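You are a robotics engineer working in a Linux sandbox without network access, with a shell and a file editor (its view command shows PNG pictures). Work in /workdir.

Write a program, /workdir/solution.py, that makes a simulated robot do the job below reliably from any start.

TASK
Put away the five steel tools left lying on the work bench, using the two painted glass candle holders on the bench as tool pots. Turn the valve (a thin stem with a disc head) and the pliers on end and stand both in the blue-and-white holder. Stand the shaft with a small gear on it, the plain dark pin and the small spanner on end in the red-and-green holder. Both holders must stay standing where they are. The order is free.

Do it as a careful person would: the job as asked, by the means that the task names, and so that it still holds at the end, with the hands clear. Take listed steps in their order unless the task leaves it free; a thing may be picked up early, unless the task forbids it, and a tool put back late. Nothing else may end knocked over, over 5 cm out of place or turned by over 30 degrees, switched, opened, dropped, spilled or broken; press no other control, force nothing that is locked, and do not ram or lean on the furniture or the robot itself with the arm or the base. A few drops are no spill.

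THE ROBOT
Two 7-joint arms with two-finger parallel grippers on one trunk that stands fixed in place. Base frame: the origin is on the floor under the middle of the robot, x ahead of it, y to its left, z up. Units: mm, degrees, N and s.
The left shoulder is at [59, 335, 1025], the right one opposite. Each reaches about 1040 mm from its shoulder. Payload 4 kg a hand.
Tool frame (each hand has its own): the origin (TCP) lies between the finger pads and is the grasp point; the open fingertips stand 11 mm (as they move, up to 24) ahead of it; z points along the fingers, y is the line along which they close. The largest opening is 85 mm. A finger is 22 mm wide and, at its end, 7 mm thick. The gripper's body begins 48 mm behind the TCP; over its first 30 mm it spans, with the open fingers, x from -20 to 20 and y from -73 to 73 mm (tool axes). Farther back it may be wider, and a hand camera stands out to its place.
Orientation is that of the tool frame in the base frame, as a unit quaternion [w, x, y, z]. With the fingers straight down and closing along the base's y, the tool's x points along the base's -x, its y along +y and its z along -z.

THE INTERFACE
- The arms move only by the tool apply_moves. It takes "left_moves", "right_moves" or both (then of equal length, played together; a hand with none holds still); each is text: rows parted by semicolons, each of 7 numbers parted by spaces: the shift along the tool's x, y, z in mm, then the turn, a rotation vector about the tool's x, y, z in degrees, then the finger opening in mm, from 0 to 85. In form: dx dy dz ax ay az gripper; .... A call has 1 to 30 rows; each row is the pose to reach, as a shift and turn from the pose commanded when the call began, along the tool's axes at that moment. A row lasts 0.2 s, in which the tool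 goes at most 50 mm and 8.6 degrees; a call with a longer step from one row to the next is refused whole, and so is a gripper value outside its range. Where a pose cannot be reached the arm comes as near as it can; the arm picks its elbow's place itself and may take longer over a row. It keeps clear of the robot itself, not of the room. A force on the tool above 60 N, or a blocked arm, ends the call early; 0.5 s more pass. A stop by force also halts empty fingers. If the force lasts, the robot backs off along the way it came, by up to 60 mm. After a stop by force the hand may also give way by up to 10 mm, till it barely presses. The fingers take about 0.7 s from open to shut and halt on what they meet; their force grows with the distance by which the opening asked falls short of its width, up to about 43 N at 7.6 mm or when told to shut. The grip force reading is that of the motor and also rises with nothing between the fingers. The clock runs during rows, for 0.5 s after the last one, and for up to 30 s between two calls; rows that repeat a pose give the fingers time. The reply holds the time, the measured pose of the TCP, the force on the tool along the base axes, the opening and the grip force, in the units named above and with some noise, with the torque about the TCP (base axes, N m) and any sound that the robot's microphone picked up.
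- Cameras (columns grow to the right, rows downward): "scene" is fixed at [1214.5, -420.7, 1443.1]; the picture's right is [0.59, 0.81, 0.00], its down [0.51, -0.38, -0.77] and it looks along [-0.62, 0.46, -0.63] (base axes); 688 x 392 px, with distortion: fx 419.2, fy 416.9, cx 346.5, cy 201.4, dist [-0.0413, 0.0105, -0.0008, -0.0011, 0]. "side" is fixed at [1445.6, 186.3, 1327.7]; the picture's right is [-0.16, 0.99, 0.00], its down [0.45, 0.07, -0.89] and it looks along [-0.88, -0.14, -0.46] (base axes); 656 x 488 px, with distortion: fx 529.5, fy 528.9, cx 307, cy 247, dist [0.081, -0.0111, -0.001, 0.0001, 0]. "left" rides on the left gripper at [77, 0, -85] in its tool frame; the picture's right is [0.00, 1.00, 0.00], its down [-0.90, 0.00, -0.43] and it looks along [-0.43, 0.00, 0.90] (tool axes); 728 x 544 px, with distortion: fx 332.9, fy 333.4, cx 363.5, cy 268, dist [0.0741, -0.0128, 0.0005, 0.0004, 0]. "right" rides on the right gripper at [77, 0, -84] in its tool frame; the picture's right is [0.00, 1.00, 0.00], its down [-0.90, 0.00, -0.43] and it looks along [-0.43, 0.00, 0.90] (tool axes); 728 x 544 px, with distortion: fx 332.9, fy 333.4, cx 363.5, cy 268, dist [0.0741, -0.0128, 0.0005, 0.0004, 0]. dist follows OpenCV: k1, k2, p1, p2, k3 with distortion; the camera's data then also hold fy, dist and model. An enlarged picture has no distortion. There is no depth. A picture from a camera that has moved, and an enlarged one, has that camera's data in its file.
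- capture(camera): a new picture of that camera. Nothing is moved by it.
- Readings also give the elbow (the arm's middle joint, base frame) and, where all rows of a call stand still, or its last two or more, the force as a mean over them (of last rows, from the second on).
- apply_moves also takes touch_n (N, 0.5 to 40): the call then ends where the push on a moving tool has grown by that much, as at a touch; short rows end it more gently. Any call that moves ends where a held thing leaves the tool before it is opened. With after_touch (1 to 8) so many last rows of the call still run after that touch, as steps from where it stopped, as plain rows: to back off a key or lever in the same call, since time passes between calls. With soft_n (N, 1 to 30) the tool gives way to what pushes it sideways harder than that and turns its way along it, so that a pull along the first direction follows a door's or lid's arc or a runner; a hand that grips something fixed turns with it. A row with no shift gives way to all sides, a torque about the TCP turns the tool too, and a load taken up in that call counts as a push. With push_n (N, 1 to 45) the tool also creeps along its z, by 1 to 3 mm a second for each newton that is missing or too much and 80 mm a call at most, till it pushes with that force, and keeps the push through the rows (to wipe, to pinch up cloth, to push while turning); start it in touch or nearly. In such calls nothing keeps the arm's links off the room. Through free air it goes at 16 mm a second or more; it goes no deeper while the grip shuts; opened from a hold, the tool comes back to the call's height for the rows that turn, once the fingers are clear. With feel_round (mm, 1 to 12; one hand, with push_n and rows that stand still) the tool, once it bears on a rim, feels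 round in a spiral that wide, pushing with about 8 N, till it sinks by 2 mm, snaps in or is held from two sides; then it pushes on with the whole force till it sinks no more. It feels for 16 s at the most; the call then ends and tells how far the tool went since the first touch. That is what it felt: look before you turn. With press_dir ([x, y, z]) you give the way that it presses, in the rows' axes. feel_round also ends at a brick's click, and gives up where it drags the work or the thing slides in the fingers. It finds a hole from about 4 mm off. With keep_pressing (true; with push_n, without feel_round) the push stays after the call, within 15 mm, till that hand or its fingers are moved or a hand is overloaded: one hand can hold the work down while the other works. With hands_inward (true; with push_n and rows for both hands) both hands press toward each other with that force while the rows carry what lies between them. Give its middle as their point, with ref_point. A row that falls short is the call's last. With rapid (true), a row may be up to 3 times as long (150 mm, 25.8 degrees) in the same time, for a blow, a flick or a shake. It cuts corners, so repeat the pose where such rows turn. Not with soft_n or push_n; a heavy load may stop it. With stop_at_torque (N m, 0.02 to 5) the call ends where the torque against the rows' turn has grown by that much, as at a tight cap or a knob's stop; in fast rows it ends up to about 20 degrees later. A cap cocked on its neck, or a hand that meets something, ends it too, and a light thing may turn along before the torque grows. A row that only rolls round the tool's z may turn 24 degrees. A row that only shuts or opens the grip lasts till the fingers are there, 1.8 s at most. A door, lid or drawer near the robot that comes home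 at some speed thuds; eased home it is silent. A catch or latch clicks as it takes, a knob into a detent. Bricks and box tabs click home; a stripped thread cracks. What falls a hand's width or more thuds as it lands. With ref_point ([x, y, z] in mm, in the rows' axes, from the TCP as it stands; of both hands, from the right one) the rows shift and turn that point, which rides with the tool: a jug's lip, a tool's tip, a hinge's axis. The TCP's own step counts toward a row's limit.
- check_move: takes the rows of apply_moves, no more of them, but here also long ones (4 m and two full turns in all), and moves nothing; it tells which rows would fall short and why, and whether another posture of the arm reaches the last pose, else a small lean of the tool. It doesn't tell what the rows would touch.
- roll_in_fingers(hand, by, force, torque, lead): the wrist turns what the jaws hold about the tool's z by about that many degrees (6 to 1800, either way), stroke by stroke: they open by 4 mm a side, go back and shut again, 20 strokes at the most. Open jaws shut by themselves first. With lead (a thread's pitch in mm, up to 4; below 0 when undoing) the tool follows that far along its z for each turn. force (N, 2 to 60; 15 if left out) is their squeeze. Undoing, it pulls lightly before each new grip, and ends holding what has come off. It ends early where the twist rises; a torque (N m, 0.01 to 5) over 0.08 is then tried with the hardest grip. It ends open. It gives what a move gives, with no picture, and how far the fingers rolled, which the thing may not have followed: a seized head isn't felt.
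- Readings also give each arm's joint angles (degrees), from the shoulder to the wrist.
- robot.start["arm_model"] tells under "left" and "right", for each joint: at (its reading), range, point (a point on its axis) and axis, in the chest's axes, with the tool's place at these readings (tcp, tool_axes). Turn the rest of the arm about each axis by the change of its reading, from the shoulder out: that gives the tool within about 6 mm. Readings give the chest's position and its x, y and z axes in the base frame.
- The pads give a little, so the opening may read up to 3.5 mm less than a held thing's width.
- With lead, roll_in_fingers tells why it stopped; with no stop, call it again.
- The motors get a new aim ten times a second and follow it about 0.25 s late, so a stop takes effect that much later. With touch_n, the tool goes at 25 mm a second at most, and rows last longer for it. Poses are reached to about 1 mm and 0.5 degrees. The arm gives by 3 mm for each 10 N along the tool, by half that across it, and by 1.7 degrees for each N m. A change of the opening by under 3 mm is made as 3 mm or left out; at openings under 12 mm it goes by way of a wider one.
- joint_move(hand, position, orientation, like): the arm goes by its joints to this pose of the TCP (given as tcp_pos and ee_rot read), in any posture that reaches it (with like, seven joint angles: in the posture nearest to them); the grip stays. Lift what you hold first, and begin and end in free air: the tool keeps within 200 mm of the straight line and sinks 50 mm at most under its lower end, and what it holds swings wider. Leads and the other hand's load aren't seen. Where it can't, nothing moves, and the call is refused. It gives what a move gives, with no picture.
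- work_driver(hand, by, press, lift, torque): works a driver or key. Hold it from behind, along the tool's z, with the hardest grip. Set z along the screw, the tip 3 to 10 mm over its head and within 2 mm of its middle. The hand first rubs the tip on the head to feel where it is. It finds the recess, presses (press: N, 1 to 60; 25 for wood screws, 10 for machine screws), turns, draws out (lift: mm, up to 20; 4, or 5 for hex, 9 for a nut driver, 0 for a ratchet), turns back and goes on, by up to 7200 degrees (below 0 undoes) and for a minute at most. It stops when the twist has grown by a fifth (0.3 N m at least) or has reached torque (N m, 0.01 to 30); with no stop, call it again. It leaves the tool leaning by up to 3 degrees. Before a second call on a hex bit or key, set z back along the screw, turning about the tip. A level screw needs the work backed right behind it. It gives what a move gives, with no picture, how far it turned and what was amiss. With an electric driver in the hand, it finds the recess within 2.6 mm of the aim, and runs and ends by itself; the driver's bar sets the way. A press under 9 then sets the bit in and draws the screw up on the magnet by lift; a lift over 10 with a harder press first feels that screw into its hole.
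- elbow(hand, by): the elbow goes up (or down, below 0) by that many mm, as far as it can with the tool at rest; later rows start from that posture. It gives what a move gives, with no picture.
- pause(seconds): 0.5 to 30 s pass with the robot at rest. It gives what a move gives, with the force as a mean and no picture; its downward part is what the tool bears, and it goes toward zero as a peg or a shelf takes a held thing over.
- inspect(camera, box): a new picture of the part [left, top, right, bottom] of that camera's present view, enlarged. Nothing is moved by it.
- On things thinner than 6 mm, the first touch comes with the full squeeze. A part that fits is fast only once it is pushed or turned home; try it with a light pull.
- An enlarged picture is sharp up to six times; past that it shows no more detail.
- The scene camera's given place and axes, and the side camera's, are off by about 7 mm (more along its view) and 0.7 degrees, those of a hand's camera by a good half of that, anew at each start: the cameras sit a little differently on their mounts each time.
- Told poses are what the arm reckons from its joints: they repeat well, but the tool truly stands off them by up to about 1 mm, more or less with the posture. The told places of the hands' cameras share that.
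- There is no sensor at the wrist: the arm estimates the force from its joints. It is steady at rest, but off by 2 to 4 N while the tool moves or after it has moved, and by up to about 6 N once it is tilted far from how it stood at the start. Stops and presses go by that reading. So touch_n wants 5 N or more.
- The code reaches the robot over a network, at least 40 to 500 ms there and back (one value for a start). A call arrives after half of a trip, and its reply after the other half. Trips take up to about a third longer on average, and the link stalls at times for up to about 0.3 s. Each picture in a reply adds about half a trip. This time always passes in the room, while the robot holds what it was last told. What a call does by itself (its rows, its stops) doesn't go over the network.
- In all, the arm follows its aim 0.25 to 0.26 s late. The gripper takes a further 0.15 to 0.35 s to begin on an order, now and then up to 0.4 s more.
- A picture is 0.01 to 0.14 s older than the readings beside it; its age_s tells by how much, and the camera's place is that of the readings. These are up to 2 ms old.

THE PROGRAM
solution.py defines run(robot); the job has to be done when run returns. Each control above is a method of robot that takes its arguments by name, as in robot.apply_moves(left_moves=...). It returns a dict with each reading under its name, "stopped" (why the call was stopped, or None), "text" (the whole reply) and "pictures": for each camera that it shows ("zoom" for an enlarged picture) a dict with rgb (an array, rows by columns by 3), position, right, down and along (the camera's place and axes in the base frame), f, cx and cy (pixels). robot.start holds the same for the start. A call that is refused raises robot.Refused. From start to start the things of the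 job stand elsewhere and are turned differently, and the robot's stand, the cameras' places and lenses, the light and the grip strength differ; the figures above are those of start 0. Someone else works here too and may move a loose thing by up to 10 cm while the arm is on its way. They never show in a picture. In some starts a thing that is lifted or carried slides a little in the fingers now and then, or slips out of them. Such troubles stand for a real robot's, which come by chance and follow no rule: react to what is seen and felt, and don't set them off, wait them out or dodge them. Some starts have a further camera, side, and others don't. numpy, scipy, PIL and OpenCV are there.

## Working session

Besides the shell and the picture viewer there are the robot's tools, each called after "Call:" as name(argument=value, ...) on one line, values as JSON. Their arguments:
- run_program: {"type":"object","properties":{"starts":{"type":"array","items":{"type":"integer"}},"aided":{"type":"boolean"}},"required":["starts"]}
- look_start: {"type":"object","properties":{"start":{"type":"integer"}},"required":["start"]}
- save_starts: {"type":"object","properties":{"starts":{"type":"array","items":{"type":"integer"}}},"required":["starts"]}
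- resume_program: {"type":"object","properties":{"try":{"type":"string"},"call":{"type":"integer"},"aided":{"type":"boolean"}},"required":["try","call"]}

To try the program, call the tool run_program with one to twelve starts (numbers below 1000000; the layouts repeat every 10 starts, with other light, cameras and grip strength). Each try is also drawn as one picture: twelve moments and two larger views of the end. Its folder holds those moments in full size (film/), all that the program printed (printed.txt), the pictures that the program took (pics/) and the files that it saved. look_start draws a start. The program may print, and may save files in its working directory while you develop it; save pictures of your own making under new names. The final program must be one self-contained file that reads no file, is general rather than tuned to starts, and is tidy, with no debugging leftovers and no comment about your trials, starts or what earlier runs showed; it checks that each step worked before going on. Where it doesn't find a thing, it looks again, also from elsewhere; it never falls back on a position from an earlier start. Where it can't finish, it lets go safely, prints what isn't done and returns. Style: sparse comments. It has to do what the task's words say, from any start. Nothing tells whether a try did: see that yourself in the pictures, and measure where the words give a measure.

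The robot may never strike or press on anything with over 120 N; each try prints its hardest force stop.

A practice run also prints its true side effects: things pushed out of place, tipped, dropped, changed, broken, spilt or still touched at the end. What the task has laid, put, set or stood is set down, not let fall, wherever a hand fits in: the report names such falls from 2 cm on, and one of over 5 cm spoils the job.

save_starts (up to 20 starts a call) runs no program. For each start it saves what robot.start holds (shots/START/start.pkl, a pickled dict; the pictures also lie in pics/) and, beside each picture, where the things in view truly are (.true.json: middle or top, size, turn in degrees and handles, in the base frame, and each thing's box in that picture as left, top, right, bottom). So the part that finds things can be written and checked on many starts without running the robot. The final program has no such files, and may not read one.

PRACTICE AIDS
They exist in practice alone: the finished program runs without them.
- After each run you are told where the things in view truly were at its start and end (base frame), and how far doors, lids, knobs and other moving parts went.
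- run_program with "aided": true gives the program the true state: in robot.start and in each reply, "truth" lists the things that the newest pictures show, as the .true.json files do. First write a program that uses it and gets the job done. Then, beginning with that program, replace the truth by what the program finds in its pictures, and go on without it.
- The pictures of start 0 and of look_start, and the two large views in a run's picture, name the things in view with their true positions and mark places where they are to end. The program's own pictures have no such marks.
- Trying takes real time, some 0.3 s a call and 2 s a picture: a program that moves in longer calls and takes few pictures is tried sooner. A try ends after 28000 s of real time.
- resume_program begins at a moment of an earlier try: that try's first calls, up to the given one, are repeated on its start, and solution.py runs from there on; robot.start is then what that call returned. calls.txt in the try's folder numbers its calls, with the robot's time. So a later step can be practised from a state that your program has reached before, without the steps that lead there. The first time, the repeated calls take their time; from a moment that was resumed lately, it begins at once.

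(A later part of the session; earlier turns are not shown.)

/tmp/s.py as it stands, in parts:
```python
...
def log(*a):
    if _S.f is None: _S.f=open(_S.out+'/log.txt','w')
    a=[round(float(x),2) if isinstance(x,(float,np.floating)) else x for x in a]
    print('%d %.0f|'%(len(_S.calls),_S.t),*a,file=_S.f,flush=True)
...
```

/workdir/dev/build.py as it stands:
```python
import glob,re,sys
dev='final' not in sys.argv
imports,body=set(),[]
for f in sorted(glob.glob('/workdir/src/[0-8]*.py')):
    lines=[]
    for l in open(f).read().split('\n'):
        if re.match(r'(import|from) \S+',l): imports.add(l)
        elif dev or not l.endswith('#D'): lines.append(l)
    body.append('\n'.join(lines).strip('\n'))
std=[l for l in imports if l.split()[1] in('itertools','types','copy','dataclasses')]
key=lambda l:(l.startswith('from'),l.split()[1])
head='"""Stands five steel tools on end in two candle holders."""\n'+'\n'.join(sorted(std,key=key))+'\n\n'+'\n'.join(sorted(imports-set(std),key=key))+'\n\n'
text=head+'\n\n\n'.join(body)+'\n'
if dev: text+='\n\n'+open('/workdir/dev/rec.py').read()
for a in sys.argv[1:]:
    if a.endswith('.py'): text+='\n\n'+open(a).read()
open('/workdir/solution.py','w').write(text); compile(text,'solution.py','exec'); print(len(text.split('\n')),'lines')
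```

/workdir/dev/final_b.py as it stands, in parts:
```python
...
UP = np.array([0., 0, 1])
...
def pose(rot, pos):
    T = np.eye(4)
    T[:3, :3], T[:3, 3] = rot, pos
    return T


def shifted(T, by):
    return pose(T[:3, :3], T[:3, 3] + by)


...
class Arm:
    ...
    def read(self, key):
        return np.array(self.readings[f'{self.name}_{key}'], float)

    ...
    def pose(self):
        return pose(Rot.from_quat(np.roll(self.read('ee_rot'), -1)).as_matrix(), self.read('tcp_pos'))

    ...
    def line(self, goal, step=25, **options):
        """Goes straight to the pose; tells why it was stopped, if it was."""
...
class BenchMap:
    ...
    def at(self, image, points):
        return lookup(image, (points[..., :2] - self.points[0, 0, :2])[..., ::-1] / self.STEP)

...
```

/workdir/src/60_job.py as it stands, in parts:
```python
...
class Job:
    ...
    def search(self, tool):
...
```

```bash
cd /workdir; grep -h -i "^.\{0,12\}\(bench\|touch\)" runs/02[5-9]_start*/log.txt | head -30; ls runs | wc -l; cat dev/replay.py | head -80
```

```text
18 43| bench 799.34 [ -0.6   2.2   0.9  -0.2   0.4  -0.3   1.8   1.6   7.8   0.4   0.1   0.4 799.3]
28 87| touch 800.13 stopped in row 19 (right hand): the force on the tool changed by as much as was asked; the commanded pose now lies on the row's line, as far along as the tool got [-3.6  0.3  1.1]
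64 160| touch 799.97 stopped in row 18 (right hand): the force on the tool changed by as much as was asked; the commanded pose now lies on the row's line, as far along as the tool got [-2.3  0.   2.8]
79 191| touch 800.22 stopped in row 21 (right hand): the force on the tool changed by as much as was asked; the commanded pose now lies on the row's line, as far along as the tool got [-3.   1.9  3.1]
117 270| touch 800.29 stopped in row 18 (left hand): the force on the tool changed by as much as was asked; the commanded pose now lies on the row's line, as far along as the tool got [-2.9 -1.4  1.5]
152 339| touch 800.32 stopped in row 20 (left hand): the force on the tool changed by as much as was asked; the commanded pose now lies on the row's line, as far along as the tool got [-0.3 -0.3  2. ]
185 402| touch 800.33 stopped in row 19 (left hand): the force on the tool changed by as much as was asked; the commanded pose now lies on the row's line, as far along as the tool got [-1.  -2.   1.6]
18 42| bench 800.55 [  0.5  -2.4  -2.5  -0.3   0.3  -0.2  -1.1  -1.3   3.2   0.    0.2   0.1 800.6]
27 85| touch 800.29 stopped in row 19 (right hand): the force on the tool changed by as much as was asked; the commanded pose now lies on the row's line, as far along as the tool got [1.7 0.6 4.6]
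63 159| touch 800.35 stopped in row 20 (right hand): the force on the tool changed by as much as was asked; the commanded pose now lies on the row's line, as far along as the tool got [3.2 0.3 2.9]
110 247| touch 799.61 stopped in row 19 (left hand): the force on the tool changed by as much as was asked; the commanded pose now lies on the row's line, as far along as the tool got [-3.6  2.8  0.6]
144 312| touch 800.23 stopped in row 20 (left hand): the force on the tool changed by as much as was asked; the commanded pose now lies on the row's line, as far along as the tool got [-2.4  1.3  0.8]
178 377| touch 799.96 stopped in row 19 (left hand): the force on the tool changed by as much as was asked; the commanded pose now lies on the row's line, as far along as the tool got [-2.3  2.1  1.5]
18 37| bench 799.31 [ -2.   -2.5   6.3  -0.2  -0.2   0.2   0.2  -1.5  -0.2  -0.   -0.1   0.5 799.3]
27 77| touch 800.1 stopped in row 18 (right hand): the force on the tool changed by as much as was asked; the commanded pose now lies on the row's line, as far along as the tool got [-0.8  1.4  2.7]
67 145| touch 800.09 stopped in row 19 (right hand): the force on the tool changed by as much as was asked; the commanded pose now lies on the row's line, as far along as the tool got [0.2 0.3 2.9]
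104 207| touch 799.93 stopped in row 21 (right hand): the force on the tool changed by as much as was asked; the commanded pose now lies on the row's line, as far along as the tool got [0.6 1.6 3. ]
142 271| touch 800.66 stopped in row 19 (left hand): the force on the tool changed by as much as was asked; the commanded pose now lies on the row's line, as far along as the tool got [-0.2  2.7  1.4]
175 322| touch 800.96 stopped in row 17 (left hand): the force on the tool changed by as much as was asked; the commanded pose now lies on the row's line, as far along as the tool got [-0.1  2.   1.8]
18 37| bench 800.36 [  3.2  -1.9   1.7  -0.2  -0.3  -0.1   2.4   2.2   1.6   0.2   0.1  -0.3 800.4]
27 80| touch 800.74 stopped in row 20 (right hand): the force on the tool changed by as much as was asked; the commanded pose now lies on the row's line, as far along as the tool got [0.4 0.5 0.6]
44 108| touch 800.91 stopped in row 20 (right hand): the force on the tool changed by as much as was asked; the commanded pose now lies on the row's line, as far along as the tool got [-0.4  0.   0.9]
82 174| touch 800.6 stopped in row 18 (right hand): the force on the tool changed by as much as was asked; the commanded pose now lies on the row's line, as far along as the tool got [ 0.   0.1 -0.1]
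118 239| touch 800.15 stopped in row 19 (left hand): the force on the tool changed by as much as was asked; the commanded pose now lies on the row's line, as far along as the tool got [1.1 0.1 1.1]
155 305| touch 800.21 stopped in row 19 (left hand): the force on the tool changed by as much as was asked; the commanded pose now lies on the row's line, as far along as the tool got [ 2.6 -0.7  3.4]
243 551| touch 800.47 stopped in row 20 (left hand): the force on the tool changed by as much as was asked; the commanded pose now lies on the row's line, as far along as the tool got [ 1.2 -0.3  2.1]
18 38| bench 797.3 [  1.4   0.9  -0.2  -0.5   0.   -0.1   2.2  -0.    9.4  -0.    0.1   0.1 797.3]
28 82| touch 800.49 stopped in row 16 (right hand): the force on the tool changed by as much as was asked; the commanded pose now lies on the row's line, as far along as the tool got [-1.5 -1.1 -0.4]
65 146| touch 800.26 stopped in row 17 (right hand): the force on the tool changed by as much as was asked; the commanded pose now lies on the row's line, as far along as the tool got [ 1.2 -2.1 -0.5]
81 174| touch 800.28 stopped in row 19 (right hand): the force on the tool changed by as much as was asked; the commanded pose now lies on the row's line, as far along as the tool got [-0.3 -2.9 -2.8]
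140
"""replay(run_dir, upto): runs that try's own solution.py on its recorded replies; gives its globals and the Job."""
import pickle,sys,os,gc
class Stop(BaseException): pass
class Fake:
    class Refused(Exception): pass
    def __init__(s,d,upto):
        s.start,s.calls=pickle.load(open(d+'/calls.pkl','rb')); s.i=0; s.upto=upto
    def __getattr__(s,name):
        def call(**k):
            if s.i>=min(s.upto,len(s.calls)): raise Stop
            n,kk,r=s.calls[s.i]; s.i+=1
            if n!=name: print('DIVERGED at',s.i,n,name); raise Stop
            if isinstance(r,str): raise s.Refused(r)
            return r
        return call
def replay(d,upto,src=None):
    G={}; exec(compile(open(src or d+'/solution.py').read(),'solution.py','exec'),G)
    os.makedirs('/tmp/rp',exist_ok=True); G['_S'].out='/tmp/rp'
    frames={}
    try: G['_run'](G['_Rec'](Fake(d,upto)))
    except Stop:
        tb=sys.exc_info()[2]
        while tb: frames[tb.tb_frame.f_code.co_name]=dict(tb.tb_frame.f_locals); tb=tb.tb_next
    return G,frames
```

```bash
cd /workdir; grep -h -o "| bench [0-9.]*" runs/*/log.txt | awk '{print $3}' | sort -n | tr '\n' ' '; echo; cat dev/rec.py | head -90; cat dev/e8.py | head -30
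```

```text
795.98 796.37 796.88 797.26 797.3 797.51 797.55 797.57 797.63 798.21 798.36 798.7 798.85 798.88 799.09 799.1 799.1 799.25 799.3 799.31 799.31 799.34 799.34 799.46 799.58 799.58 799.65 799.73 799.8 799.9 799.9 799.93 800.01 800.02 800.04 800.05 800.1 800.16 800.16 800.28 800.29 800.31 800.36 800.36 800.42 800.49 800.5 800.52 800.55 800.63 800.76 800.76 800.79 800.83 800.86 800.89 801.14 801.19 801.24 801.28 801.29 801.31 801.32 801.45 801.47 801.54 801.6 801.63 801.72 801.75 801.85 801.88 801.89 801.94 801.97 802.32 802.44 802.46 802.55 802.61 802.63 802.64 802.73 802.75 802.92 803.07 803.13 803.34 803.44 803.48 803.56 803.68 803.69 804.13 804.19 
# dev only: logging and recording
import pickle as _pk, time as _tm, traceback as _tb, os as _os
np.set_printoptions(suppress=True, precision=1, linewidth=220)
_NAMES={'gear shaft':'pinion shaft','pin':'steel drift pin','spanner':'old spanner','valve':'engine valve','pair of pliers':'pair of pliers'}
class _S: calls=[]; truth=None; t=0; f=None; n=0; out='.'; t0=_tm.time()
def log(*a):
    if _S.f is None: _S.f=open(_S.out+'/log.txt','w')
    a=[round(float(x),2) if isinstance(x,(float,np.floating)) else x for x in a]
    print('%d %.0f|'%(len(_S.calls),_S.t),*a,file=_S.f,flush=True)
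def keep(view): view.call=len(_S.calls)
def off(thing,T):
    if not _S.truth or T is None: return ''
    if isinstance(thing,Holder):
        c=[t for t in _S.truth if t['name']=='candle holder' and (t['size'][0]==48)==(thing.name=='blue')]
        return 'err%s'%(T[:2]-c[0]['top'][:2]) if c else 'unseen'
    c=[t for t in _S.truth if t['name']==_NAMES[thing.name]]
    if not c: return 'unseen'
    return 'err%s tilt %s/%.0f'%(T[:3,3]-c[0]['centre'],c[0].get('tilt'),np.degrees(np.arcsin(min(1,abs(T[2,0])))))
def draw(views,things):
    ims=[]
    for v in views:
        im=np.where(v.free[...,None]>0,v.rgb[...,::-1],v.rgb[...,::-1]//4*3+np.uint8([0,0,50])).astype(np.uint8).copy()
        for pieces,T in things:
            o=Outline(v,pieces,T)
            for p in v.project(carry(T,o.points)): cv2.circle(im,(int(round(p[0])),int(round(p[1]))),1,(0,255,0),-1)
        ims.append(cv2.resize(im,(728,544)))
        if 'change' in v.maps: ims.append(cv2.resize(np.clip(128+v.maps['change'][...,::-1]*200,0,255).astype(np.uint8),(728,544)))
    cv2.imwrite(_S.out+'/d%03d.jpg'%len(_S.calls),np.hstack(ims))
class _Rec:
    def __init__(s,r): s._r=r; s.start=r.start; s.Refused=r.Refused; _S.truth=r.start.get('truth')
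    def __getattr__(s,name):
        f=getattr(s._r,name)
        def call(**k):
            try: r=f(**k)
            except s.Refused as e:
                _S.calls.append((name,k,str(e))); log('REFUSED',name,str(e)[:200]); raise
            _S.calls.append((name,k,dict(r)))
            _S.t=r.get('time_s',_S.t)
            if r.get('pictures') and 'truth' in r: _S.truth=r['truth']
            if r.get('stopped') and not k.get('touch_n'): log('STOP',name,r['stopped'])
            for l in r.get('text','').split('\n'):
                if 'sound' in l.lower() or 'heard' in l.lower(): log('SOUND',l)
            return r
        return call
_run=run
def run(robot):
    try: _run(_Rec(robot))
    except Exception:
        log(_tb.format_exc()); print(_tb.format_exc()[-400:])
    finally:
        log('END real %.0f cpu %.0f'%(_tm.time()-_S.t0,_tm.process_time()))
        if _S.out=='.': _pk.dump((dict(robot.start),_S.calls),open('calls.pkl','wb'))
def stash(tag,**k):
    if _S.out!='.': return
    d={}
    for n,v in k.items():
        if n=='views': v=[{a:b for a,b in x.__dict__.items() if a!='maps'}|{'change':x.maps['change'].astype(np.float16)} for x in v]
        elif n=='holder': v=(v.name,v.centre.copy())
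        elif n=='tools': v=[(t.name,t.pose.copy()) for t in v]
        d[n]=v
    d['truth']=_S.truth
    _pk.dump(d,open('%s%03d.pkl'%(tag,len(_S.calls)),'wb'))
# practice only: lay every tool down gently in an odd pose, forget it, then do the job
_put_away=Job.put_away; _rest=resting_places
def odd_places(arm,tool,held,holder,scene,near):
    rng=_S.rng; from_tool=np.linalg.inv(held); n=0
    for _ in range(3000):
        p=tool.last_seen[:2]+rng.uniform(0.3,1.1)*(holder.centre[:2]-tool.last_seen[:2])+rng.normal(size=2)*55
        T=tool.lying(*p,rng.uniform(0,360),scene.bench)
        if (T@from_tool)[2,2]>0: T=T@np.diag([1.,-1,-1,1])
        P=T@from_tool; pts=carry(T,tool.points)
        if arm.chain.stretch(P)>REACH or scene.room(pts,0).min()<7 or scene.map.at(scene.map.bare,pts).min()<3 or scene.map.at(scene.map.top,T[:3,3])<35: continue
        if min(np.linalg.norm(p-h.centre[:2]) for h in scene.holders)<45: continue
        way=[arm.chain.drawn_in(shifted(P,110*UP)),P]
        if scene.hand_room(between(way,10),50)>5:
            po=arm.chain.postures(way,near)
            if po: yield way,po
def put_away(self,tool):
    global resting_places
    if not hasattr(_S,'rng'): _S.rng=np.random.default_rng(int(abs(self.calibration.x[0])*1e6)); _S.odd=set()
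    if tool.name not in _S.odd and tool.pose is not None:
        _S.odd.add(tool.name); resting_places=odd_places
        try: log('ODD'); self.move_handier(tool)
        finally: resting_places=_rest
    return _put_away(self,tool)
Job.put_away=put_away
# practice only: the first lay-down of the valve finds no place, so it goes back where it was taken
_lay=Job.lay_down
def lay_down(self,arm):
    global resting_places
    if arm.tool.name=='valve' and not hasattr(_S,'once'):
        _S.once=1; was=resting_places; resting_places=lambda *a: iter(())
```

```bash
cd /workdir; cat > dev/t20.py <<'E'
import sys,json,glob,numpy as np
from PIL import Image
G={}; exec(open(sys.argv[2] if len(sys.argv)>2 else 'dev/final_b.py').read(),G)
def load(d):
    fs=sorted(f for f in glob.glob(d+'/pics/*.json') if '/000_' not in f)[:8]
    vs=[]
    for f in fs:
        p=json.load(open(f)); p['rgb']=np.array(Image.open(f[:-5]+'.png').convert('RGB'))
        vs.append(G['View'](p,'left' if 'left' in f.split('/')[-1] else 'right',np.zeros(6)))
    return vs
for d in sorted(glob.glob(sys.argv[1])):
    vs=load(d); c=G['Calibration'](vs)
    print(d,np.round(c.x,1),sum(len(p[1]) for p in c.pairs))
E
python3 dev/t20.py 'runs/031_start30*'
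```

```text
runs/031_start300 [ 1.400e+00  1.600e+00  1.100e+00  1.000e-01 -3.000e-01 -1.000e-01
  4.100e+00 -1.000e-01  6.200e+00 -4.000e-01 -3.000e-01  3.000e-01
  8.028e+02] 368
runs/031_start301 [ 2.900e+00 -2.700e+00  2.900e+00 -6.000e-01  3.000e-01  4.000e-01
  1.100e+00  7.000e-01  2.500e+00  2.000e-01  1.000e-01 -1.000e-01
  8.009e+02] 355
runs/031_start302 [ 1.700e+00  1.700e+00  1.500e+00 -2.000e-01  4.000e-01  1.000e-01
  1.000e+00 -1.600e+00 -3.100e+00 -1.000e-01 -1.000e-01  3.000e-01
  8.017e+02] 491
runs/031_start303 [-3.000e+00  2.000e+00 -1.600e+00  4.000e-01 -3.000e-01 -0.000e+00
 -2.400e+00  4.900e+00 -6.400e+00  3.000e-01 -4.000e-01  3.000e-01
  8.014e+02] 444
runs/031_start304 [ 2.200e+00  1.200e+00  8.300e+00 -5.000e-01 -3.000e-01 -0.000e+00
  1.500e+00  1.100e+00 -5.000e-01  0.000e+00  3.000e-01 -1.000e-01
  7.987e+02] 393
runs/031_start305 [ 3.000e-01 -1.100e+00  9.500e+00  3.000e-01 -1.000e-01 -2.000e-01
 -1.900e+00 -2.400e+00 -2.100e+00 -3.000e-01  2.000e-01 -2.000e-01
  7.995e+02] 465
runs/031_start306 [ 9.00e-01 -5.00e-01  2.00e-01  1.00e-01  7.00e-01 -2.00e-01  1.80e+00
 -7.00e-01 -2.40e+00  2.00e-01 -3.00e-01  3.00e-01  8.04e+02] 426
runs/031_start307 [ 4.800e+00  5.000e-01 -5.400e+00 -4.000e-01  2.000e-01  5.000e-01
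 -2.000e-01 -5.100e+00 -1.230e+01 -1.000e-01  4.000e-01 -1.000e-01
  8.019e+02] 589
runs/031_start308 [-3.000e-01 -4.300e+00  2.900e+00  1.000e-01  5.000e-01  3.000e-01
  7.000e-01  2.000e-01 -5.300e+00 -3.000e-01 -5.000e-01 -0.000e+00
  7.983e+02] 445
runs/031_start309 [-1.100e+00 -6.000e-01 -3.400e+00  3.000e-01 -2.000e-01  7.000e-01
 -3.500e+00  1.600e+00  7.200e+00 -1.000e-01 -7.000e-01  4.000e-01
  7.977e+02] 437
```

```bash
cd /workdir; python3 - <<'E'
import glob,re,collections
first=[];later=collections.Counter()
for f in sorted(glob.glob('runs/*/log.txt')):
    b=None;n=0
    for l in open(f):
        m=re.search(r'\| bench ([\d.]+)',l)
        if m: b=float(m[1])
        m=re.search(r'\| touch ([\d.]+) (None|stopped in row (\d+)|.*)',l)
        if m and b:
            r=int(m[3]) if m[3] else m[2][:30]
            if n==0: first.append((b,r,float(m[1]),f.split('/')[1]))
            else: later[r]+=1
            if not isinstance(r,int): print(f,l[:150].strip())
            n+=1
first.sort()
print([ (a,b) for a,b,c,d in first[-25:]])
print(sorted(later.items(),key=str))
E
grep -n "feel_bench" -A12 src/60_job.py | head -40
```

```text
runs/015_start123/log.txt 146 304| touch 797.66 None [-1.7  1.3  8.7]
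runs/021_start150/log.txt 24 70| touch 800.3 None [-0.2 -0.8  6.6]
[(801.6, 21), (801.63, 21), (801.72, 20), (801.75, 22), (801.85, 20), (801.88, 21), (801.89, 20), (801.94, 20), (801.97, 22), (802.32, 22), (802.44, 22), (802.46, 22), (802.55, 21), (802.61, 22), (802.63, 19), (802.64, 22), (802.75, 22), (802.92, 22), (803.07, 22), (803.34, 23), (803.48, 23), (803.68, 22), (803.69, 'None'), (804.13, 22), (804.19, 23)]
[('None', 1), (10, 1), (15, 1), (16, 2), (17, 18), (18, 108), (19, 148), (20, 137), (21, 64), (22, 25), (23, 3)]
160:    def feel_bench(self, arm, g):
161-        """Lowers the fingertips onto the bench and off it again; gives the height at which they touched."""
162-        touched = arm.line(shifted(g.pose, -10 * UP), step=1, touch_n=7)
163-        height = carry(arm.pose, fingertips(arm.width))[:, 2].min()
164-        log('touch', round(height, 2), touched, arm.read('contact_force'))  #D
165-        arm.nudge(3 * UP)
166-        if self.felt and not touched and self.bench_map.at(self.bench_map.top, g.pose[:3, 3]) < 30:
167-            return self.bench
168-        if not touched or height > self.bench + (2.5 if self.felt else 8):
169-            raise Trouble('the fingers did not come down on the bench')
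170-        if not self.felt:
171-            before, self.felt = self.bench, True
172-            self.calibration.fit(felt_height=height - 0.3)
--
212:        height = self.feel_bench(arm, g)
213-        self.aim(tool, g)  # In the hand's shadow the tool may not show; the width of the grip tells then.
214-        arm.go(shifted(g.pose, (height - self.bench) * UP))
215-        arm.fingers(0)
216-        log('grip', arm.width, g.width, arm.read('finger_force'), arm.read('contact_force'), arm.pose[:3, 3] - g.pose[:3, 3])  #D
217-        tool.pose = None
218-        if abs(arm.width - g.width) > 4:
219-            raise Trouble(f'the fingers missed the {tool.name}')
220-        arm.tool, arm.held, arm.taken_at, tool.not_at = tool, g.held, g.pose, []
221-        arm.go(arm.chain.drawn_in(shifted(g.pose, 45 * UP)), step=10)
222-
223-    def post(self, g, holder, start):
224-        """Brings the free hand to where it sees the holder, and across the other's pads above it; false if it cannot."""
```

```bash
cd /workdir; python3 - <<'E'
p='src/60_job.py'; s=open(p).read()
a="""        touched = arm.line(shifted(g.pose, -10 * UP), step=1, touch_n=7)
"""
b="""        at_edge = self.felt and self.bench_map.at(self.bench_map.top, g.pose[:3, 3]) < 30
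        touched = arm.line(shifted(g.pose, -(10 if at_edge else 17) * UP), step=1, touch_n=7)
"""
assert s.count(a)==1; s=s.replace(a,b)
a="""        if self.felt and not touched and self.bench_map.at(self.bench_map.top, g.pose[:3, 3]) < 30:
"""
b="""        if at_edge and not touched:
"""
assert s.count(a)==1; s=s.replace(a,b)
open(p,'w').write(s)
E
python3 dev/build.py final; diff solution.py dev/final_b.py; cp solution.py dev/final_c.py; md5sum solution.py
```

```text
1461 lines
1213,1214c1213
<         at_edge = self.felt and self.bench_map.at(self.bench_map.top, g.pose[:3, 3]) < 30
<         touched = arm.line(shifted(g.pose, -(10 if at_edge else 17) * UP), step=1, touch_n=7)
---
>         touched = arm.line(shifted(g.pose, -10 * UP), step=1, touch_n=7)
1217c1216
<         if at_edge and not touched:
---
>         if self.felt and not touched and self.bench_map.at(self.bench_map.top, g.pose[:3, 3]) < 30:
7ea95f32483cf31415f649d4188990b6  solution.py
```

Call:
run_program(starts=[306,310,311,312,313,314,315,316,317,318,319], aided=false)

```text
start 306: the program ran to its end; ended at 404 s after 214 calls; force stops 0; side effects: none; picture: runs/032_start306/film.png
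truly, at the start (base frame, mm): engine valve middle [772.0, 104.0, 810.0], turned 32.0 degrees; candle holder top [676.0, 6.0, 806.0], turned -136.0 degrees; pinion shaft middle [664.0, 250.0, 812.0], turned -90.0 degrees; candle holder top [770.0, -137.0, 806.0], turned 39.0 degrees; steel drift pin middle [733.0, -350.0, 805.0], turned -90.0 degrees; old spanner middle [671.0, -250.0, 802.0], turned -90.0 degrees; pair of pliers middle [702.0, 374.0, 804.0], turned -90.0 degrees; painted candle holder middle [676.0, 6.0, 837.0], turned -74.0 degrees; pliers handle middle [688.0, 365.0, 805.0], turned to -0.0 degrees (shut 0.0, open 28.0); care card middle [885.0, 128.0, 801.0], turned -90.0 degrees
truly, at the end (base frame, mm): engine valve middle [669.0, 7.0, 860.0], turned -172.0 degrees; candle holder top [676.0, 6.0, 806.0], turned -136.0 degrees; pinion shaft middle [779.0, -156.0, 862.0], turned 40.0 degrees; candle holder top [770.0, -138.0, 806.0], turned 40.0 degrees; steel drift pin middle [766.0, -127.0, 845.0], turned 130.0 degrees; old spanner middle [770.0, -140.0, 844.0], turned 117.0 degrees; pair of pliers middle [701.0, -5.0, 884.0], turned 75.0 degrees
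truly, parts that move: pliers handle turns from 0 (shut) to 28 (open) degrees: -0 at the start, -0 to 0.2 on the way, 0.2 at the end; tag drawer slides from 0 (shut) to 320 (open) mm: 0 at the start, 0 to 0 on the way, 0 at the end; brown fob key ring turns from -120 (shut) to 120 (open) degrees: -0.1 at the start, -0.1 to -0.1 on the way, -0.1 at the end; press lever turns from 0 (shut) to 63 (open) degrees: -0 at the start, -0 to -0 on the way, -0 at the end; burnishing wheel turns from 0 (shut) to 360 (open) degrees: -0 at the start, -0 to -0 on the way, -0 at the end; burnisher switch turns from 0 (shut) to 60 (open) degrees: 0 at the start, 0 to 0 on the way, 0 at the end; brown fob rivet slides from 0 (shut) to 3 (open) mm: 0 at the start, 0 to 0 on the way, 0 at the end; teal fob key ring turns from -120 (shut) to 120 (open) degrees: -0.1 at the start, -0.1 to -0.1 on the way, -0.1 at the end
Setback: the pin slipped.

start 310: the program ran to its end; ended at 484 s after 249 calls; force stops 0; side effects: none; picture: runs/032_start310/film.png
truly, at the start (base frame, mm): engine valve middle [822.0, 153.0, 810.0], turned 32.0 degrees; candle holder top [706.0, 33.0, 806.0], turned 123.0 degrees; pinion shaft middle [714.0, 300.0, 812.0], turned -90.0 degrees; candle holder top [834.0, -175.0, 806.0], turned -142.0 degrees; steel drift pin middle [783.0, -300.0, 805.0], turned -90.0 degrees; old spanner middle [721.0, -200.0, 802.0], turned -90.0 degrees; pair of pliers middle [752.0, 423.0, 804.0], turned -90.0 degrees; painted candle holder middle [706.0, 33.0, 837.0], turned -175.0 degrees; painted candle holder middle [834.0, -175.0, 837.0], turned -73.0 degrees; pliers handle middle [738.0, 415.0, 805.0], turned to -0.0 degrees (shut 0.0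, open 28.0)
truly, at the end (base frame, mm): engine valve middle [699.0, 34.0, 860.0], turned -173.0 degrees; candle holder top [706.0, 33.0, 806.0], turned 122.0 degrees; pinion shaft middle [826.0, -169.0, 851.0], turned 106.0 degrees; candle holder top [832.0, -175.0, 806.0], turned -140.0 degrees; steel drift pin middle [843.0, -196.0, 852.0], turned 69.0 degrees; old spanner middle [842.0, -176.0, 847.0], turned 175.0 degrees; pair of pliers middle [732.0, 25.0, 884.0], turned 86.0 degrees
truly, parts that move: pliers handle turns from 0 (shut) to 28 (open) degrees: -0 at the start, -0 to -0 on the way, 0 at the end; brown fob key ring turns from -120 (shut) to 120 (open) degrees: -0.1 at the start, -0.1 to -0.1 on the way, -0.1 at the end; brown fob rivet slides from 0 (shut) to 3 (open) mm: 0 at the start, 0 to 0 on the way, 0 at the end; tag drawer slides from 0 (shut) to 320 (open) mm: 0 at the start, 0 to 0 on the way, 0 at the end; burnisher switch turns from 0 (shut) to 60 (open) degrees: 0 at the start, 0 to 0 on the way, 0 at the end; press lever turns from 0 (shut) to 63 (open) degrees: -0 at the start, -0 to -0 on the way, -0 at the end; burnishing wheel turns from 0 (shut) to 360 (open) degrees: -0 at the start, -0 to -0 on the way, -0 at the end; strap drawer slides from 0 (shut) to 320 (open) mm: 0 at the start, 0 to 0 on the way, 0 at the end
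Setback: the gear shaft slipped.
Setback: the gear shaft slipped.
Setback: the gear shaft slipped.

start 311: the program ran to its end; ended at 447 s after 198 calls; force stops 0; side effects: none; picture: runs/032_start311/film.png
truly, at the start (base frame, mm): engine valve middle [822.0, 103.0, 810.0], turned 32.0 degrees; candle holder top [773.0, -92.0, 806.0], turned -179.0 degrees; pinion shaft middle [714.0, 250.0, 812.0], turned -90.0 degrees; candle holder top [846.0, -234.0, 806.0], turned -128.0 degrees; steel drift pin middle [783.0, -350.0, 805.0], turned -90.0 degrees; old spanner middle [721.0, -250.0, 802.0], turned -90.0 degrees; pair of pliers middle [752.0, 373.0, 804.0], turned -90.0 degrees; pliers handle middle [738.0, 365.0, 805.0], turned to -0.0 degrees (shut 0.0, open 28.0); painted candle holder middle [773.0, -92.0, 837.0], turned -117.0 degrees
truly, at the end (base frame, mm): engine valve middle [765.0, -91.0, 860.0], turned -173.0 degrees; candle holder top [773.0, -92.0, 806.0], turned -179.0 degrees; pinion shaft middle [826.0, -236.0, 862.0], turned 65.0 degrees; candle holder top [846.0, -234.0, 806.0], turned -128.0 degrees; steel drift pin middle [860.0, -213.0, 853.0], turned 130.0 degrees; old spanner middle [869.0, -250.0, 855.0], turned 55.0 degrees; pair of pliers middle [797.0, -103.0, 884.0], turned 75.0 degrees
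truly, parts that move: pliers handle turns from 0 (shut) to 28 (open) degrees: -0 at the start, -0 to 0.1 on the way, 0.1 at the end; tag drawer slides from 0 (shut) to 320 (open) mm: 0 at the start, 0 to 0 on the way, 0 at the end; press lever turns from 0 (shut) to 63 (open) degrees: -0 at the start, -0 to -0 on the way, -0 at the end; burnisher switch turns from 0 (shut) to 60 (open) degrees: 0 at the start, 0 to 0 on the way, 0 at the end; burnishing wheel turns from 0 (shut) to 360 (open) degrees: -0 at the start, -0 to -0 on the way, -0 at the end; brown fob key ring turns from -120 (shut) to 120 (open) degrees: -0.1 at the start, -0.1 to -0.1 on the way, -0.1 at the end; brown fob rivet slides from 0 (shut) to 3 (open) mm: 0 at the start, 0 to 0 on the way, 0 at the end; strap drawer slides from 0 (shut) to 320 (open) mm: 0 at the start, 0 to 0 on the way, 0 at the end

start 312: the program ran to its end; ended at 405 s after 210 calls; force stops 0; side effects: none; picture: runs/032_start312/film.png
truly, at the start (base frame, mm): engine valve middle [722.0, 104.0, 810.0], turned 32.0 degrees; candle holder top [633.0, -45.0, 806.0], turned -123.0 degrees; pinion shaft middle [614.0, 250.0, 812.0], turned -90.0 degrees; candle holder top [733.0, -266.0, 806.0], turned -125.0 degrees; steel drift pin middle [683.0, -350.0, 805.0], turned -90.0 degrees; old spanner middle [621.0, -250.0, 802.0], turned -90.0 degrees; pair of pliers middle [652.0, 373.0, 804.0], turned -90.0 degrees; pliers handle middle [638.0, 365.0, 805.0], turned to -0.0 degrees (shut 0.0, open 28.0); painted candle holder middle [633.0, -45.0, 837.0], turned -60.0 degrees; care card middle [835.0, 128.0, 801.0], turned -90.0 degrees; painted candle holder middle [733.0, -266.0,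 837.0], turned -55.0 degrees; brown fob key ring middle [850.0, 32.0, 803.0], turned to -0.1 degrees (shut -120.0, open 120.0); brown fob rivet middle [850.0, 5.0, 810.0], slid to 0.0 (shut 0.0, open 3.0); leather key fob middle [850.0, -10.0, 803.0], turned -90.0 degrees
truly, at the end (base frame, mm): engine valve middle [624.0, -44.0, 860.0], turned -172.0 degrees; candle holder top [633.0, -45.0, 806.0], turned -123.0 degrees; pinion shaft middle [714.0, -272.0, 862.0], turned 95.0 degrees; candle holder top [733.0, -266.0, 806.0], turned -125.0 degrees; steel drift pin middle [747.0, -244.0, 853.0], turned 128.0 degrees; old spanner middle [757.0, -279.0, 855.0], turned 56.0 degrees; pair of pliers middle [658.0, -55.0, 884.0], turned 75.0 degrees; painted candle holder middle [733.0, -266.0, 837.0], turned -55.0 degrees; pliers handle middle [661.0, -47.0, 898.0], turned to 0.1 degrees (shut 0.0, open 28.0)
truly, parts that move: pliers handle turns from 0 (shut) to 28 (open) degrees: -0 at the start, -0 to 0.1 on the way, 0.1 at the end; brown fob key ring turns from -120 (shut) to 120 (open) degrees: -0.1 at the start, -0.1 to -0.1 on the way, -0.1 at the end; brown fob rivet slides from 0 (shut) to 3 (open) mm: 0 at the start, 0 to 0 on the way, 0 at the end; press lever turns from 0 (shut) to 63 (open) degrees: -0 at the start, -0 to -0 on the way, -0 at the end; burnishing wheel turns from 0 (shut) to 360 (open) degrees: -0 at the start, -0 to -0 on the way, -0 at the end; burnisher switch turns from 0 (shut) to 60 (open) degrees: 0 at the start, 0 to 0 on the way, 0 at the end; press ram slides from 0 (shut) to 30 (open) mm: 0 at the start, 0 to 0 on the way, 0 at the end; teal fob key ring turns from -120 (shut) to 120 (open) degrees: -0.1 at the start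, -0.1 to -0.1 on the way, -0.1 at the end

start 313: the program ran to its end; ended at 409 s after 213 calls; force stops 0; side effects: none; picture: runs/032_start313/film.png
truly, at the start (base frame, mm): engine valve middle [772.0, 154.0, 810.0], turned 32.0 degrees; candle holder top [642.0, 28.0, 806.0], turned -87.0 degrees; pinion shaft middle [664.0, 300.0, 812.0], turned -90.0 degrees; candle holder top [794.0, -161.0, 806.0], turned 53.0 degrees; steel drift pin middle [733.0, -300.0, 805.0], turned -90.0 degrees; old spanner middle [671.0, -200.0, 802.0], turned -90.0 degrees; pair of pliers middle [702.0, 424.0, 804.0], turned -90.0 degrees; painted candle holder middle [642.0, 28.0, 837.0], turned -25.0 degrees; pliers handle middle [688.0, 415.0, 805.0], turned to -0.0 degrees (shut 0.0, open 28.0); painted candle holder middle [794.0, -161.0, 837.0], turned 122.0 degrees
truly, at the end (base frame, mm): engine valve middle [635.0, 29.0, 860.0], turned -174.0 degrees; candle holder top [643.0, 28.0, 806.0], turned -89.0 degrees; pinion shaft middle [774.0, -163.0, 862.0], turned 94.0 degrees; candle holder top [794.0, -161.0, 806.0], turned 53.0 degrees; steel drift pin middle [810.0, -141.0, 853.0], turned 129.0 degrees; old spanner middle [816.0, -178.0, 855.0], turned 53.0 degrees; pair of pliers middle [668.0, 17.0, 884.0], turned 74.0 degrees
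truly, parts that move: pliers handle turns from 0 (shut) to 28 (open) degrees: -0 at the start, -0 to 0.1 on the way, 0.1 at the end; brown fob key ring turns from -120 (shut) to 120 (open) degrees: -0.1 at the start, -0.1 to -0.1 on the way, -0.1 at the end; brown fob rivet slides from 0 (shut) to 3 (open) mm: 0 at the start, 0 to 0 on the way, 0 at the end; burnisher switch turns from 0 (shut) to 60 (open) degrees: 0 at the start, 0 to 0 on the way, 0 at the end; press lever turns from 0 (shut) to 63 (open) degrees: -0 at the start, -0 to -0 on the way, -0 at the end; strap drawer slides from 0 (shut) to 320 (open) mm: 0 at the start, 0 to 0 on the way, 0 at the end; teal fob rivet slides from 0 (shut) to 3 (open) mm: 0 at the start, 0 to 0 on the way, 0 at the end; burnishing wheel turns from 0 (shut) to 360 (open) degrees: -0 at the start, -0 to -0 on the way, -0 at the end
Setback: the spanner is not where it was.

start 314: the program ran to its end; ended at 388 s after 204 calls; force stops 0; side effects: none; picture: runs/032_start314/film.png
truly, at the start (base frame, mm): engine valve middle [772.0, 104.0, 810.0], turned 32.0 degrees; candle holder top [634.0, -25.0, 806.0], turned 169.0 degrees; pinion shaft middle [664.0, 250.0, 812.0], turned -90.0 degrees; candle holder top [797.0, -91.0, 806.0], turned -87.0 degrees; steel drift pin middle [733.0, -350.0, 805.0], turned -90.0 degrees; old spanner middle [671.0, -250.0, 802.0], turned -90.0 degrees; pair of pliers middle [702.0, 373.0, 804.0], turned -90.0 degrees; painted candle holder middle [634.0, -25.0, 837.0], turned -129.0 degrees; pliers handle middle [688.0, 365.0, 805.0], turned to -0.0 degrees (shut 0.0, open 28.0)
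truly, at the end (base frame, mm): engine valve middle [627.0, -25.0, 860.0], turned -172.0 degrees; candle holder top [634.0, -25.0, 806.0], turned 169.0 degrees; pinion shaft middle [777.0, -93.0, 862.0], turned 95.0 degrees; candle holder top [797.0, -91.0, 806.0], turned -87.0 degrees; steel drift pin middle [818.0, -104.0, 853.0], turned 71.0 degrees; old spanner middle [810.0, -66.0, 855.0], turned 154.0 degrees; pair of pliers middle [658.0, -35.0, 884.0], turned 75.0 degrees
truly, parts that move: pliers handle turns from 0 (shut) to 28 (open) degrees: -0 at the start, -0 to 0.1 on the way, 0.1 at the end; tag drawer slides from 0 (shut) to 320 (open) mm: 0 at the start, 0 to 0 on the way, 0 at the end; brown fob key ring turns from -120 (shut) to 120 (open) degrees: -0.1 at the start, -0.1 to -0.1 on the way, -0.1 at the end; press lever turns from 0 (shut) to 63 (open) degrees: -0 at the start, -0 to -0 on the way, -0 at the end; burnishing wheel turns from 0 (shut) to 360 (open) degrees: -0 at the start, -0 to -0 on the way, -0 at the end; burnisher switch turns from 0 (shut) to 60 (open) degrees: 0 at the start, 0 to 0 on the way, 0 at the end; strap drawer slides from 0 (shut) to 320 (open) mm: 0 at the start, 0 to 0 on the way, 0 at the end; brown fob rivet slides from 0 (shut) to 3 (open) mm: 0 at the start, 0 to 0 on the way, 0 at the end

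start 315: the program ran to its end; ended at 446 s after 212 calls; force stops 0; side effects: none; picture: runs/032_start315/film.png
truly, at the start (base frame, mm): engine valve middle [772.0, 54.0, 810.0], turned 32.0 degrees; candle holder top [622.0, -62.0, 806.0], turned -175.0 degrees; pinion shaft middle [664.0, 200.0, 812.0], turned -90.0 degrees; candle holder top [764.0, -126.0, 806.0], turned 98.0 degrees; steel drift pin middle [733.0, -400.0, 805.0], turned -90.0 degrees; old spanner middle [671.0, -300.0, 802.0], turned -90.0 degrees; pair of pliers middle [702.0, 323.0, 804.0], turned -90.0 degrees; painted candle holder middle [622.0, -62.0, 837.0], turned -113.0 degrees; pliers handle middle [688.0, 315.0, 805.0], turned to -0.0 degrees (shut 0.0, open 28.0); painted candle holder middle [764.0, -126.0, 837.0], turned 167.0 degrees
truly, at the end (base frame, mm): engine valve middle [615.0, -61.0, 860.0], turned -172.0 degrees; candle holder top [622.0, -62.0, 806.0], turned -174.0 degrees; pinion shaft middle [743.0, -123.0, 862.0], turned 90.0 degrees; candle holder top [763.0, -126.0, 806.0], turned 96.0 degrees; steel drift pin middle [784.0, -140.0, 853.0], turned 67.0 degrees; old spanner middle [773.0, -101.0, 855.0], turned 155.0 degrees; pair of pliers middle [647.0, -72.0, 884.0], turned 75.0 degrees; pliers handle middle [649.0, -64.0, 898.0], turned to 0.1 degrees (shut 0.0, open 28.0)
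truly, parts that move: pliers handle turns from 0 (shut) to 28 (open) degrees: -0 at the start, -0 to 0.1 on the way, 0.1 at the end; tag drawer slides from 0 (shut) to 320 (open) mm: 0 at the start, 0 to 0 on the way, 0 at the end; press lever turns from 0 (shut) to 63 (open) degrees: -0 at the start, -0 to -0 on the way, -0 at the end; burnishing wheel turns from 0 (shut) to 360 (open) degrees: -0 at the start, -0 to -0 on the way, -0 at the end; brown fob key ring turns from -120 (shut) to 120 (open) degrees: -0.1 at the start, -0.1 to -0.1 on the way, -0.1 at the end; teal fob key ring turns from -120 (shut) to 120 (open) degrees: -0.1 at the start, -0.1 to -0.1 on the way, -0.1 at the end; strap drawer slides from 0 (shut) to 320 (open) mm: 0 at the start, 0 to 0 on the way, 0 at the end; brown fob rivet slides from 0 (shut) to 3 (open) mm: 0 at the start, 0 to 0 on the way, 0 at the end

start 316: the program ran to its end; ended at 376 s after 202 calls; force stops 0; side effects: none; picture: runs/032_start316/film.png
truly, at the start (base frame, mm): engine valve middle [772.0, 104.0, 810.0], turned 32.0 degrees; candle holder top [676.0, 6.0, 806.0], turned -136.0 degrees; pinion shaft middle [664.0, 250.0, 812.0], turned -90.0 degrees; candle holder top [770.0, -137.0, 806.0], turned 39.0 degrees; steel drift pin middle [733.0, -350.0, 805.0], turned -90.0 degrees; old spanner middle [671.0, -250.0, 802.0], turned -90.0 degrees; pair of pliers middle [702.0, 373.0, 804.0], turned -90.0 degrees; pliers handle middle [688.0, 365.0, 805.0], turned to -0.0 degrees (shut 0.0, open 28.0); painted candle holder middle [676.0, 6.0, 837.0], turned -74.0 degrees; painted candle holder middle [770.0, -137.0, 837.0], turned 108.0 degrees
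truly, at the end (base frame, mm): engine valve middle [662.0, 9.0, 860.0], turned -173.0 degrees; candle holder top [676.0, 6.0, 806.0], turned -136.0 degrees; pinion shaft middle [749.0, -137.0, 862.0], turned 96.0 degrees; candle holder top [770.0, -137.0, 806.0], turned 39.0 degrees; steel drift pin middle [791.0, -153.0, 853.0], turned 70.0 degrees; old spanner middle [783.0, -113.0, 855.0], turned 155.0 degrees; pair of pliers middle [702.0, -7.0, 878.0], turned 76.0 degrees
truly, parts that move: pliers handle turns from 0 (shut) to 28 (open) degrees: -0 at the start, -0 to 2.1 on the way, 2.1 at the end; tag drawer slides from 0 (shut) to 320 (open) mm: 0 at the start, 0 to 0 on the way, 0 at the end; brown fob key ring turns from -120 (shut) to 120 (open) degrees: -0.1 at the start, -0.1 to -0.1 on the way, -0.1 at the end; press lever turns from 0 (shut) to 63 (open) degrees: -0 at the start, -0 to -0 on the way, -0 at the end; burnishing wheel turns from 0 (shut) to 360 (open) degrees: -0 at the start, -0 to -0 on the way, -0 at the end; burnisher switch turns from 0 (shut) to 60 (open) degrees: 0 at the start, 0 to 0 on the way, 0 at the end; brown fob rivet slides from 0 (shut) to 3 (open) mm: 0 at the start, 0 to 0 on the way, 0 at the end; teal fob key ring turns from -120 (shut) to 120 (open) degrees: -0.1 at the start, -0.1 to -0.1 on the way, -0.1 at the end

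start 317: the program ran to its end; ended at 485 s after 215 calls; force stops 0; side effects: none; picture: runs/032_start317/film.png
truly, at the start (base frame, mm): engine valve middle [722.0, 54.0, 810.0], turned 32.0 degrees; candle holder top [721.0, -152.0, 806.0], turned -88.0 degrees; pinion shaft middle [614.0, 200.0, 812.0], turned -90.0 degrees; candle holder top [750.0, -298.0, 806.0], turned 32.0 degrees; steel drift pin middle [683.0, -400.0, 805.0], turned -90.0 degrees; old spanner middle [621.0, -300.0, 802.0], turned -90.0 degrees; pair of pliers middle [652.0, 323.0, 804.0], turned -90.0 degrees; painted candle holder middle [750.0, -298.0, 837.0], turned 102.0 degrees; painted candle holder middle [721.0, -152.0, 837.0], turned -26.0 degrees; leather strap middle [815.0, -450.0, 802.0], turned -92.0 degrees; corded bracelet middle [850.0, -240.0, 808.0], turned -90.0 degrees; pliers handle middle [638.0, 315.0, 805.0], turned to -0.0 degrees (shut 0.0, open 28.0); leather strap middle [870.0, -430.0, 802.0], turned -90.0 degrees
truly, at the end (base frame, mm): engine valve middle [712.0, -151.0, 860.0], turned -172.0 degrees; candle holder top [721.0, -152.0, 806.0], turned -88.0 degrees; pinion shaft middle [729.0, -296.0, 862.0], turned 96.0 degrees; candle holder top [750.0, -298.0, 806.0], turned 32.0 degrees; steel drift pin middle [761.0, -274.0, 853.0], turned 141.0 degrees; old spanner middle [772.0, -315.0, 855.0], turned 54.0 degrees; pair of pliers middle [747.0, -162.0, 884.0], turned 75.0 degrees; painted candle holder middle [750.0, -298.0, 837.0], turned 102.0 degrees; pliers handle middle [749.0, -154.0, 898.0], turned to 0.0 degrees (shut 0.0, open 28.0); painted candle holder middle [721.0, -152.0, 837.0], turned -26.0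 degrees
truly, parts that move: pliers handle turns from 0 (shut) to 28 (open) degrees: -0 at the start, -0 to -0 on the way, 0 at the end; press lever turns from 0 (shut) to 63 (open) degrees: -0 at the start, -0 to -0 on the way, -0 at the end; burnishing wheel turns from 0 (shut) to 360 (open) degrees: -0 at the start, -0 to -0 on the way, -0 at the end; press ram slides from 0 (shut) to 30 (open) mm: 0 at the start, 0 to 0 on the way, 0 at the end; brown fob key ring turns from -120 (shut) to 120 (open) degrees: -0.1 at the start, -0.1 to -0.1 on the way, -0.1 at the end; brown fob rivet slides from 0 (shut) to 3 (open) mm: 0 at the start, 0 to 0 on the way, 0 at the end; teal fob key ring turns from -120 (shut) to 120 (open) degrees: -0.1 at the start, -0.1 to -0.1 on the way, -0.1 at the end; teal fob rivet slides from 0 (shut) to 3 (open) mm: 0 at the start, 0 to 0 on the way, 0 at the end
Setback: the spanner is not where it was.

start 318: the program ran to its end; ended at 386 s after 210 calls; force stops 0; side effects: none; picture: runs/032_start318/film.png
truly, at the start (base frame, mm): engine valve middle [772.0, 104.0, 810.0], turned 32.0 degrees; candle holder top [687.0, -41.0, 806.0], turned -112.0 degrees; pinion shaft middle [664.0, 250.0, 812.0], turned -90.0 degrees; candle holder top [793.0, -247.0, 806.0], turned 108.0 degrees; steel drift pin middle [733.0, -350.0, 805.0], turned -90.0 degrees; old spanner middle [671.0, -250.0, 802.0], turned -90.0 degrees; pair of pliers middle [702.0, 373.0, 804.0], turned -90.0 degrees; pliers handle middle [688.0, 365.0, 805.0], turned to -0.0 degrees (shut 0.0, open 28.0); painted candle holder middle [687.0, -41.0, 837.0], turned -49.0 degrees; painted candle holder middle [793.0, -247.0,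 837.0], turned 178.0 degrees; care card middle [885.0, 128.0, 801.0], turned -90.0 degrees
truly, at the end (base frame, mm): engine valve middle [680.0, -42.0, 860.0], turned -172.0 degrees; candle holder top [687.0, -41.0, 806.0], turned -112.0 degrees; pinion shaft middle [773.0, -250.0, 862.0], turned 93.0 degrees; candle holder top [794.0, -250.0, 806.0], turned 112.0 degrees; steel drift pin middle [817.0, -258.0, 853.0], turned 77.0 degrees; old spanner middle [806.0, -226.0, 855.0], turned 160.0 degrees; pair of pliers middle [711.0, -52.0, 884.0], turned 75.0 degrees; painted candle holder middle [794.0, -250.0, 837.0], turned -178.0 degrees
truly, parts that move: pliers handle turns from 0 (shut) to 28 (open) degrees: -0 at the start, -0 to -0 on the way, 0 at the end; tag drawer slides from 0 (shut) to 320 (open) mm: 0 at the start, 0 to 0 on the way, 0 at the end; brown fob key ring turns from -120 (shut) to 120 (open) degrees: -0.1 at the start, -0.1 to -0.1 on the way, -0.1 at the end; press lever turns from 0 (shut) to 63 (open) degrees: -0 at the start, -0 to -0 on the way, -0 at the end; burnishing wheel turns from 0 (shut) to 360 (open) degrees: -0 at the start, -0 to -0 on the way, -0 at the end; burnisher switch turns from 0 (shut) to 60 (open) degrees: 0 at the start, 0 to 0 on the way, 0 at the end; brown fob rivet slides from 0 (shut) to 3 (open) mm: 0 at the start, 0 to 0 on the way, 0 at the end; teal fob key ring turns from -120 (shut) to 120 (open) degrees: -0.1 at the start, -0.1 to -0.1 on the way, -0.1 at the end

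start 319: the program ran to its end; ended at 393 s after 204 calls; force stops 0; side effects: none; picture: runs/032_start319/film.png
truly, at the start (base frame, mm): engine valve middle [772.0, 154.0, 810.0], turned 32.0 degrees; candle holder top [658.0, 59.0, 806.0], turned 27.0 degrees; pinion shaft middle [664.0, 300.0, 812.0], turned -90.0 degrees; candle holder top [781.0, -92.0, 806.0], turned 146.0 degrees; steel drift pin middle [733.0, -300.0, 805.0], turned -90.0 degrees; old spanner middle [671.0, -200.0, 802.0], turned -90.0 degrees; pair of pliers middle [702.0, 423.0, 804.0], turned -90.0 degrees; painted candle holder middle [658.0, 59.0, 837.0], turned 89.0 degrees; painted candle holder middle [781.0, -92.0, 837.0], turned -144.0 degrees; pliers handle middle [688.0, 415.0, 805.0], turned to -0.0 degrees (shut 0.0, open 28.0)
truly, at the end (base frame, mm): engine valve middle [652.0, 60.0, 860.0], turned -171.0 degrees; candle holder top [659.0, 59.0, 806.0], turned 29.0 degrees; pinion shaft middle [773.0, -90.0, 851.0], turned 94.0 degrees; candle holder top [781.0, -92.0, 806.0], turned 146.0 degrees; steel drift pin middle [780.0, -74.0, 847.0], turned 3.0 degrees; old spanner middle [779.0, -104.0, 846.0], turned 51.0 degrees; pair of pliers middle [685.0, 53.0, 884.0], turned 85.0 degrees; pliers handle middle [686.0, 62.0, 898.0], turned to 0.0 degrees (shut 0.0, open 28.0)
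truly, parts that move: pliers handle turns from 0 (shut) to 28 (open) degrees: -0 at the start, -0 to -0 on the way, 0 at the end; brown fob key ring turns from -120 (shut) to 120 (open) degrees: -0.1 at the start, -0.1 to -0.1 on the way, -0.1 at the end; brown fob rivet slides from 0 (shut) to 3 (open) mm: 0 at the start, 0 to 0 on the way, 0 at the end; burnisher switch turns from 0 (shut) to 60 (open) degrees: 0 at the start, 0 to 0 on the way, 0 at the end; press lever turns from 0 (shut) to 63 (open) degrees: -0 at the start, -0 to -0 on the way, -0 at the end; strap drawer slides from 0 (shut) to 320 (open) mm: 0 at the start, 0 to 0 on the way, 0 at the end; teal fob key ring turns from -120 (shut) to 120 (open) degrees: -0.1 at the start, -0.1 to -0.1 on the way, -0.1 at the end; teal fob rivet slides from 0 (shut) to 3 (open) mm: 0 at the start, 0 to 0 on the way, 0 at the end
```

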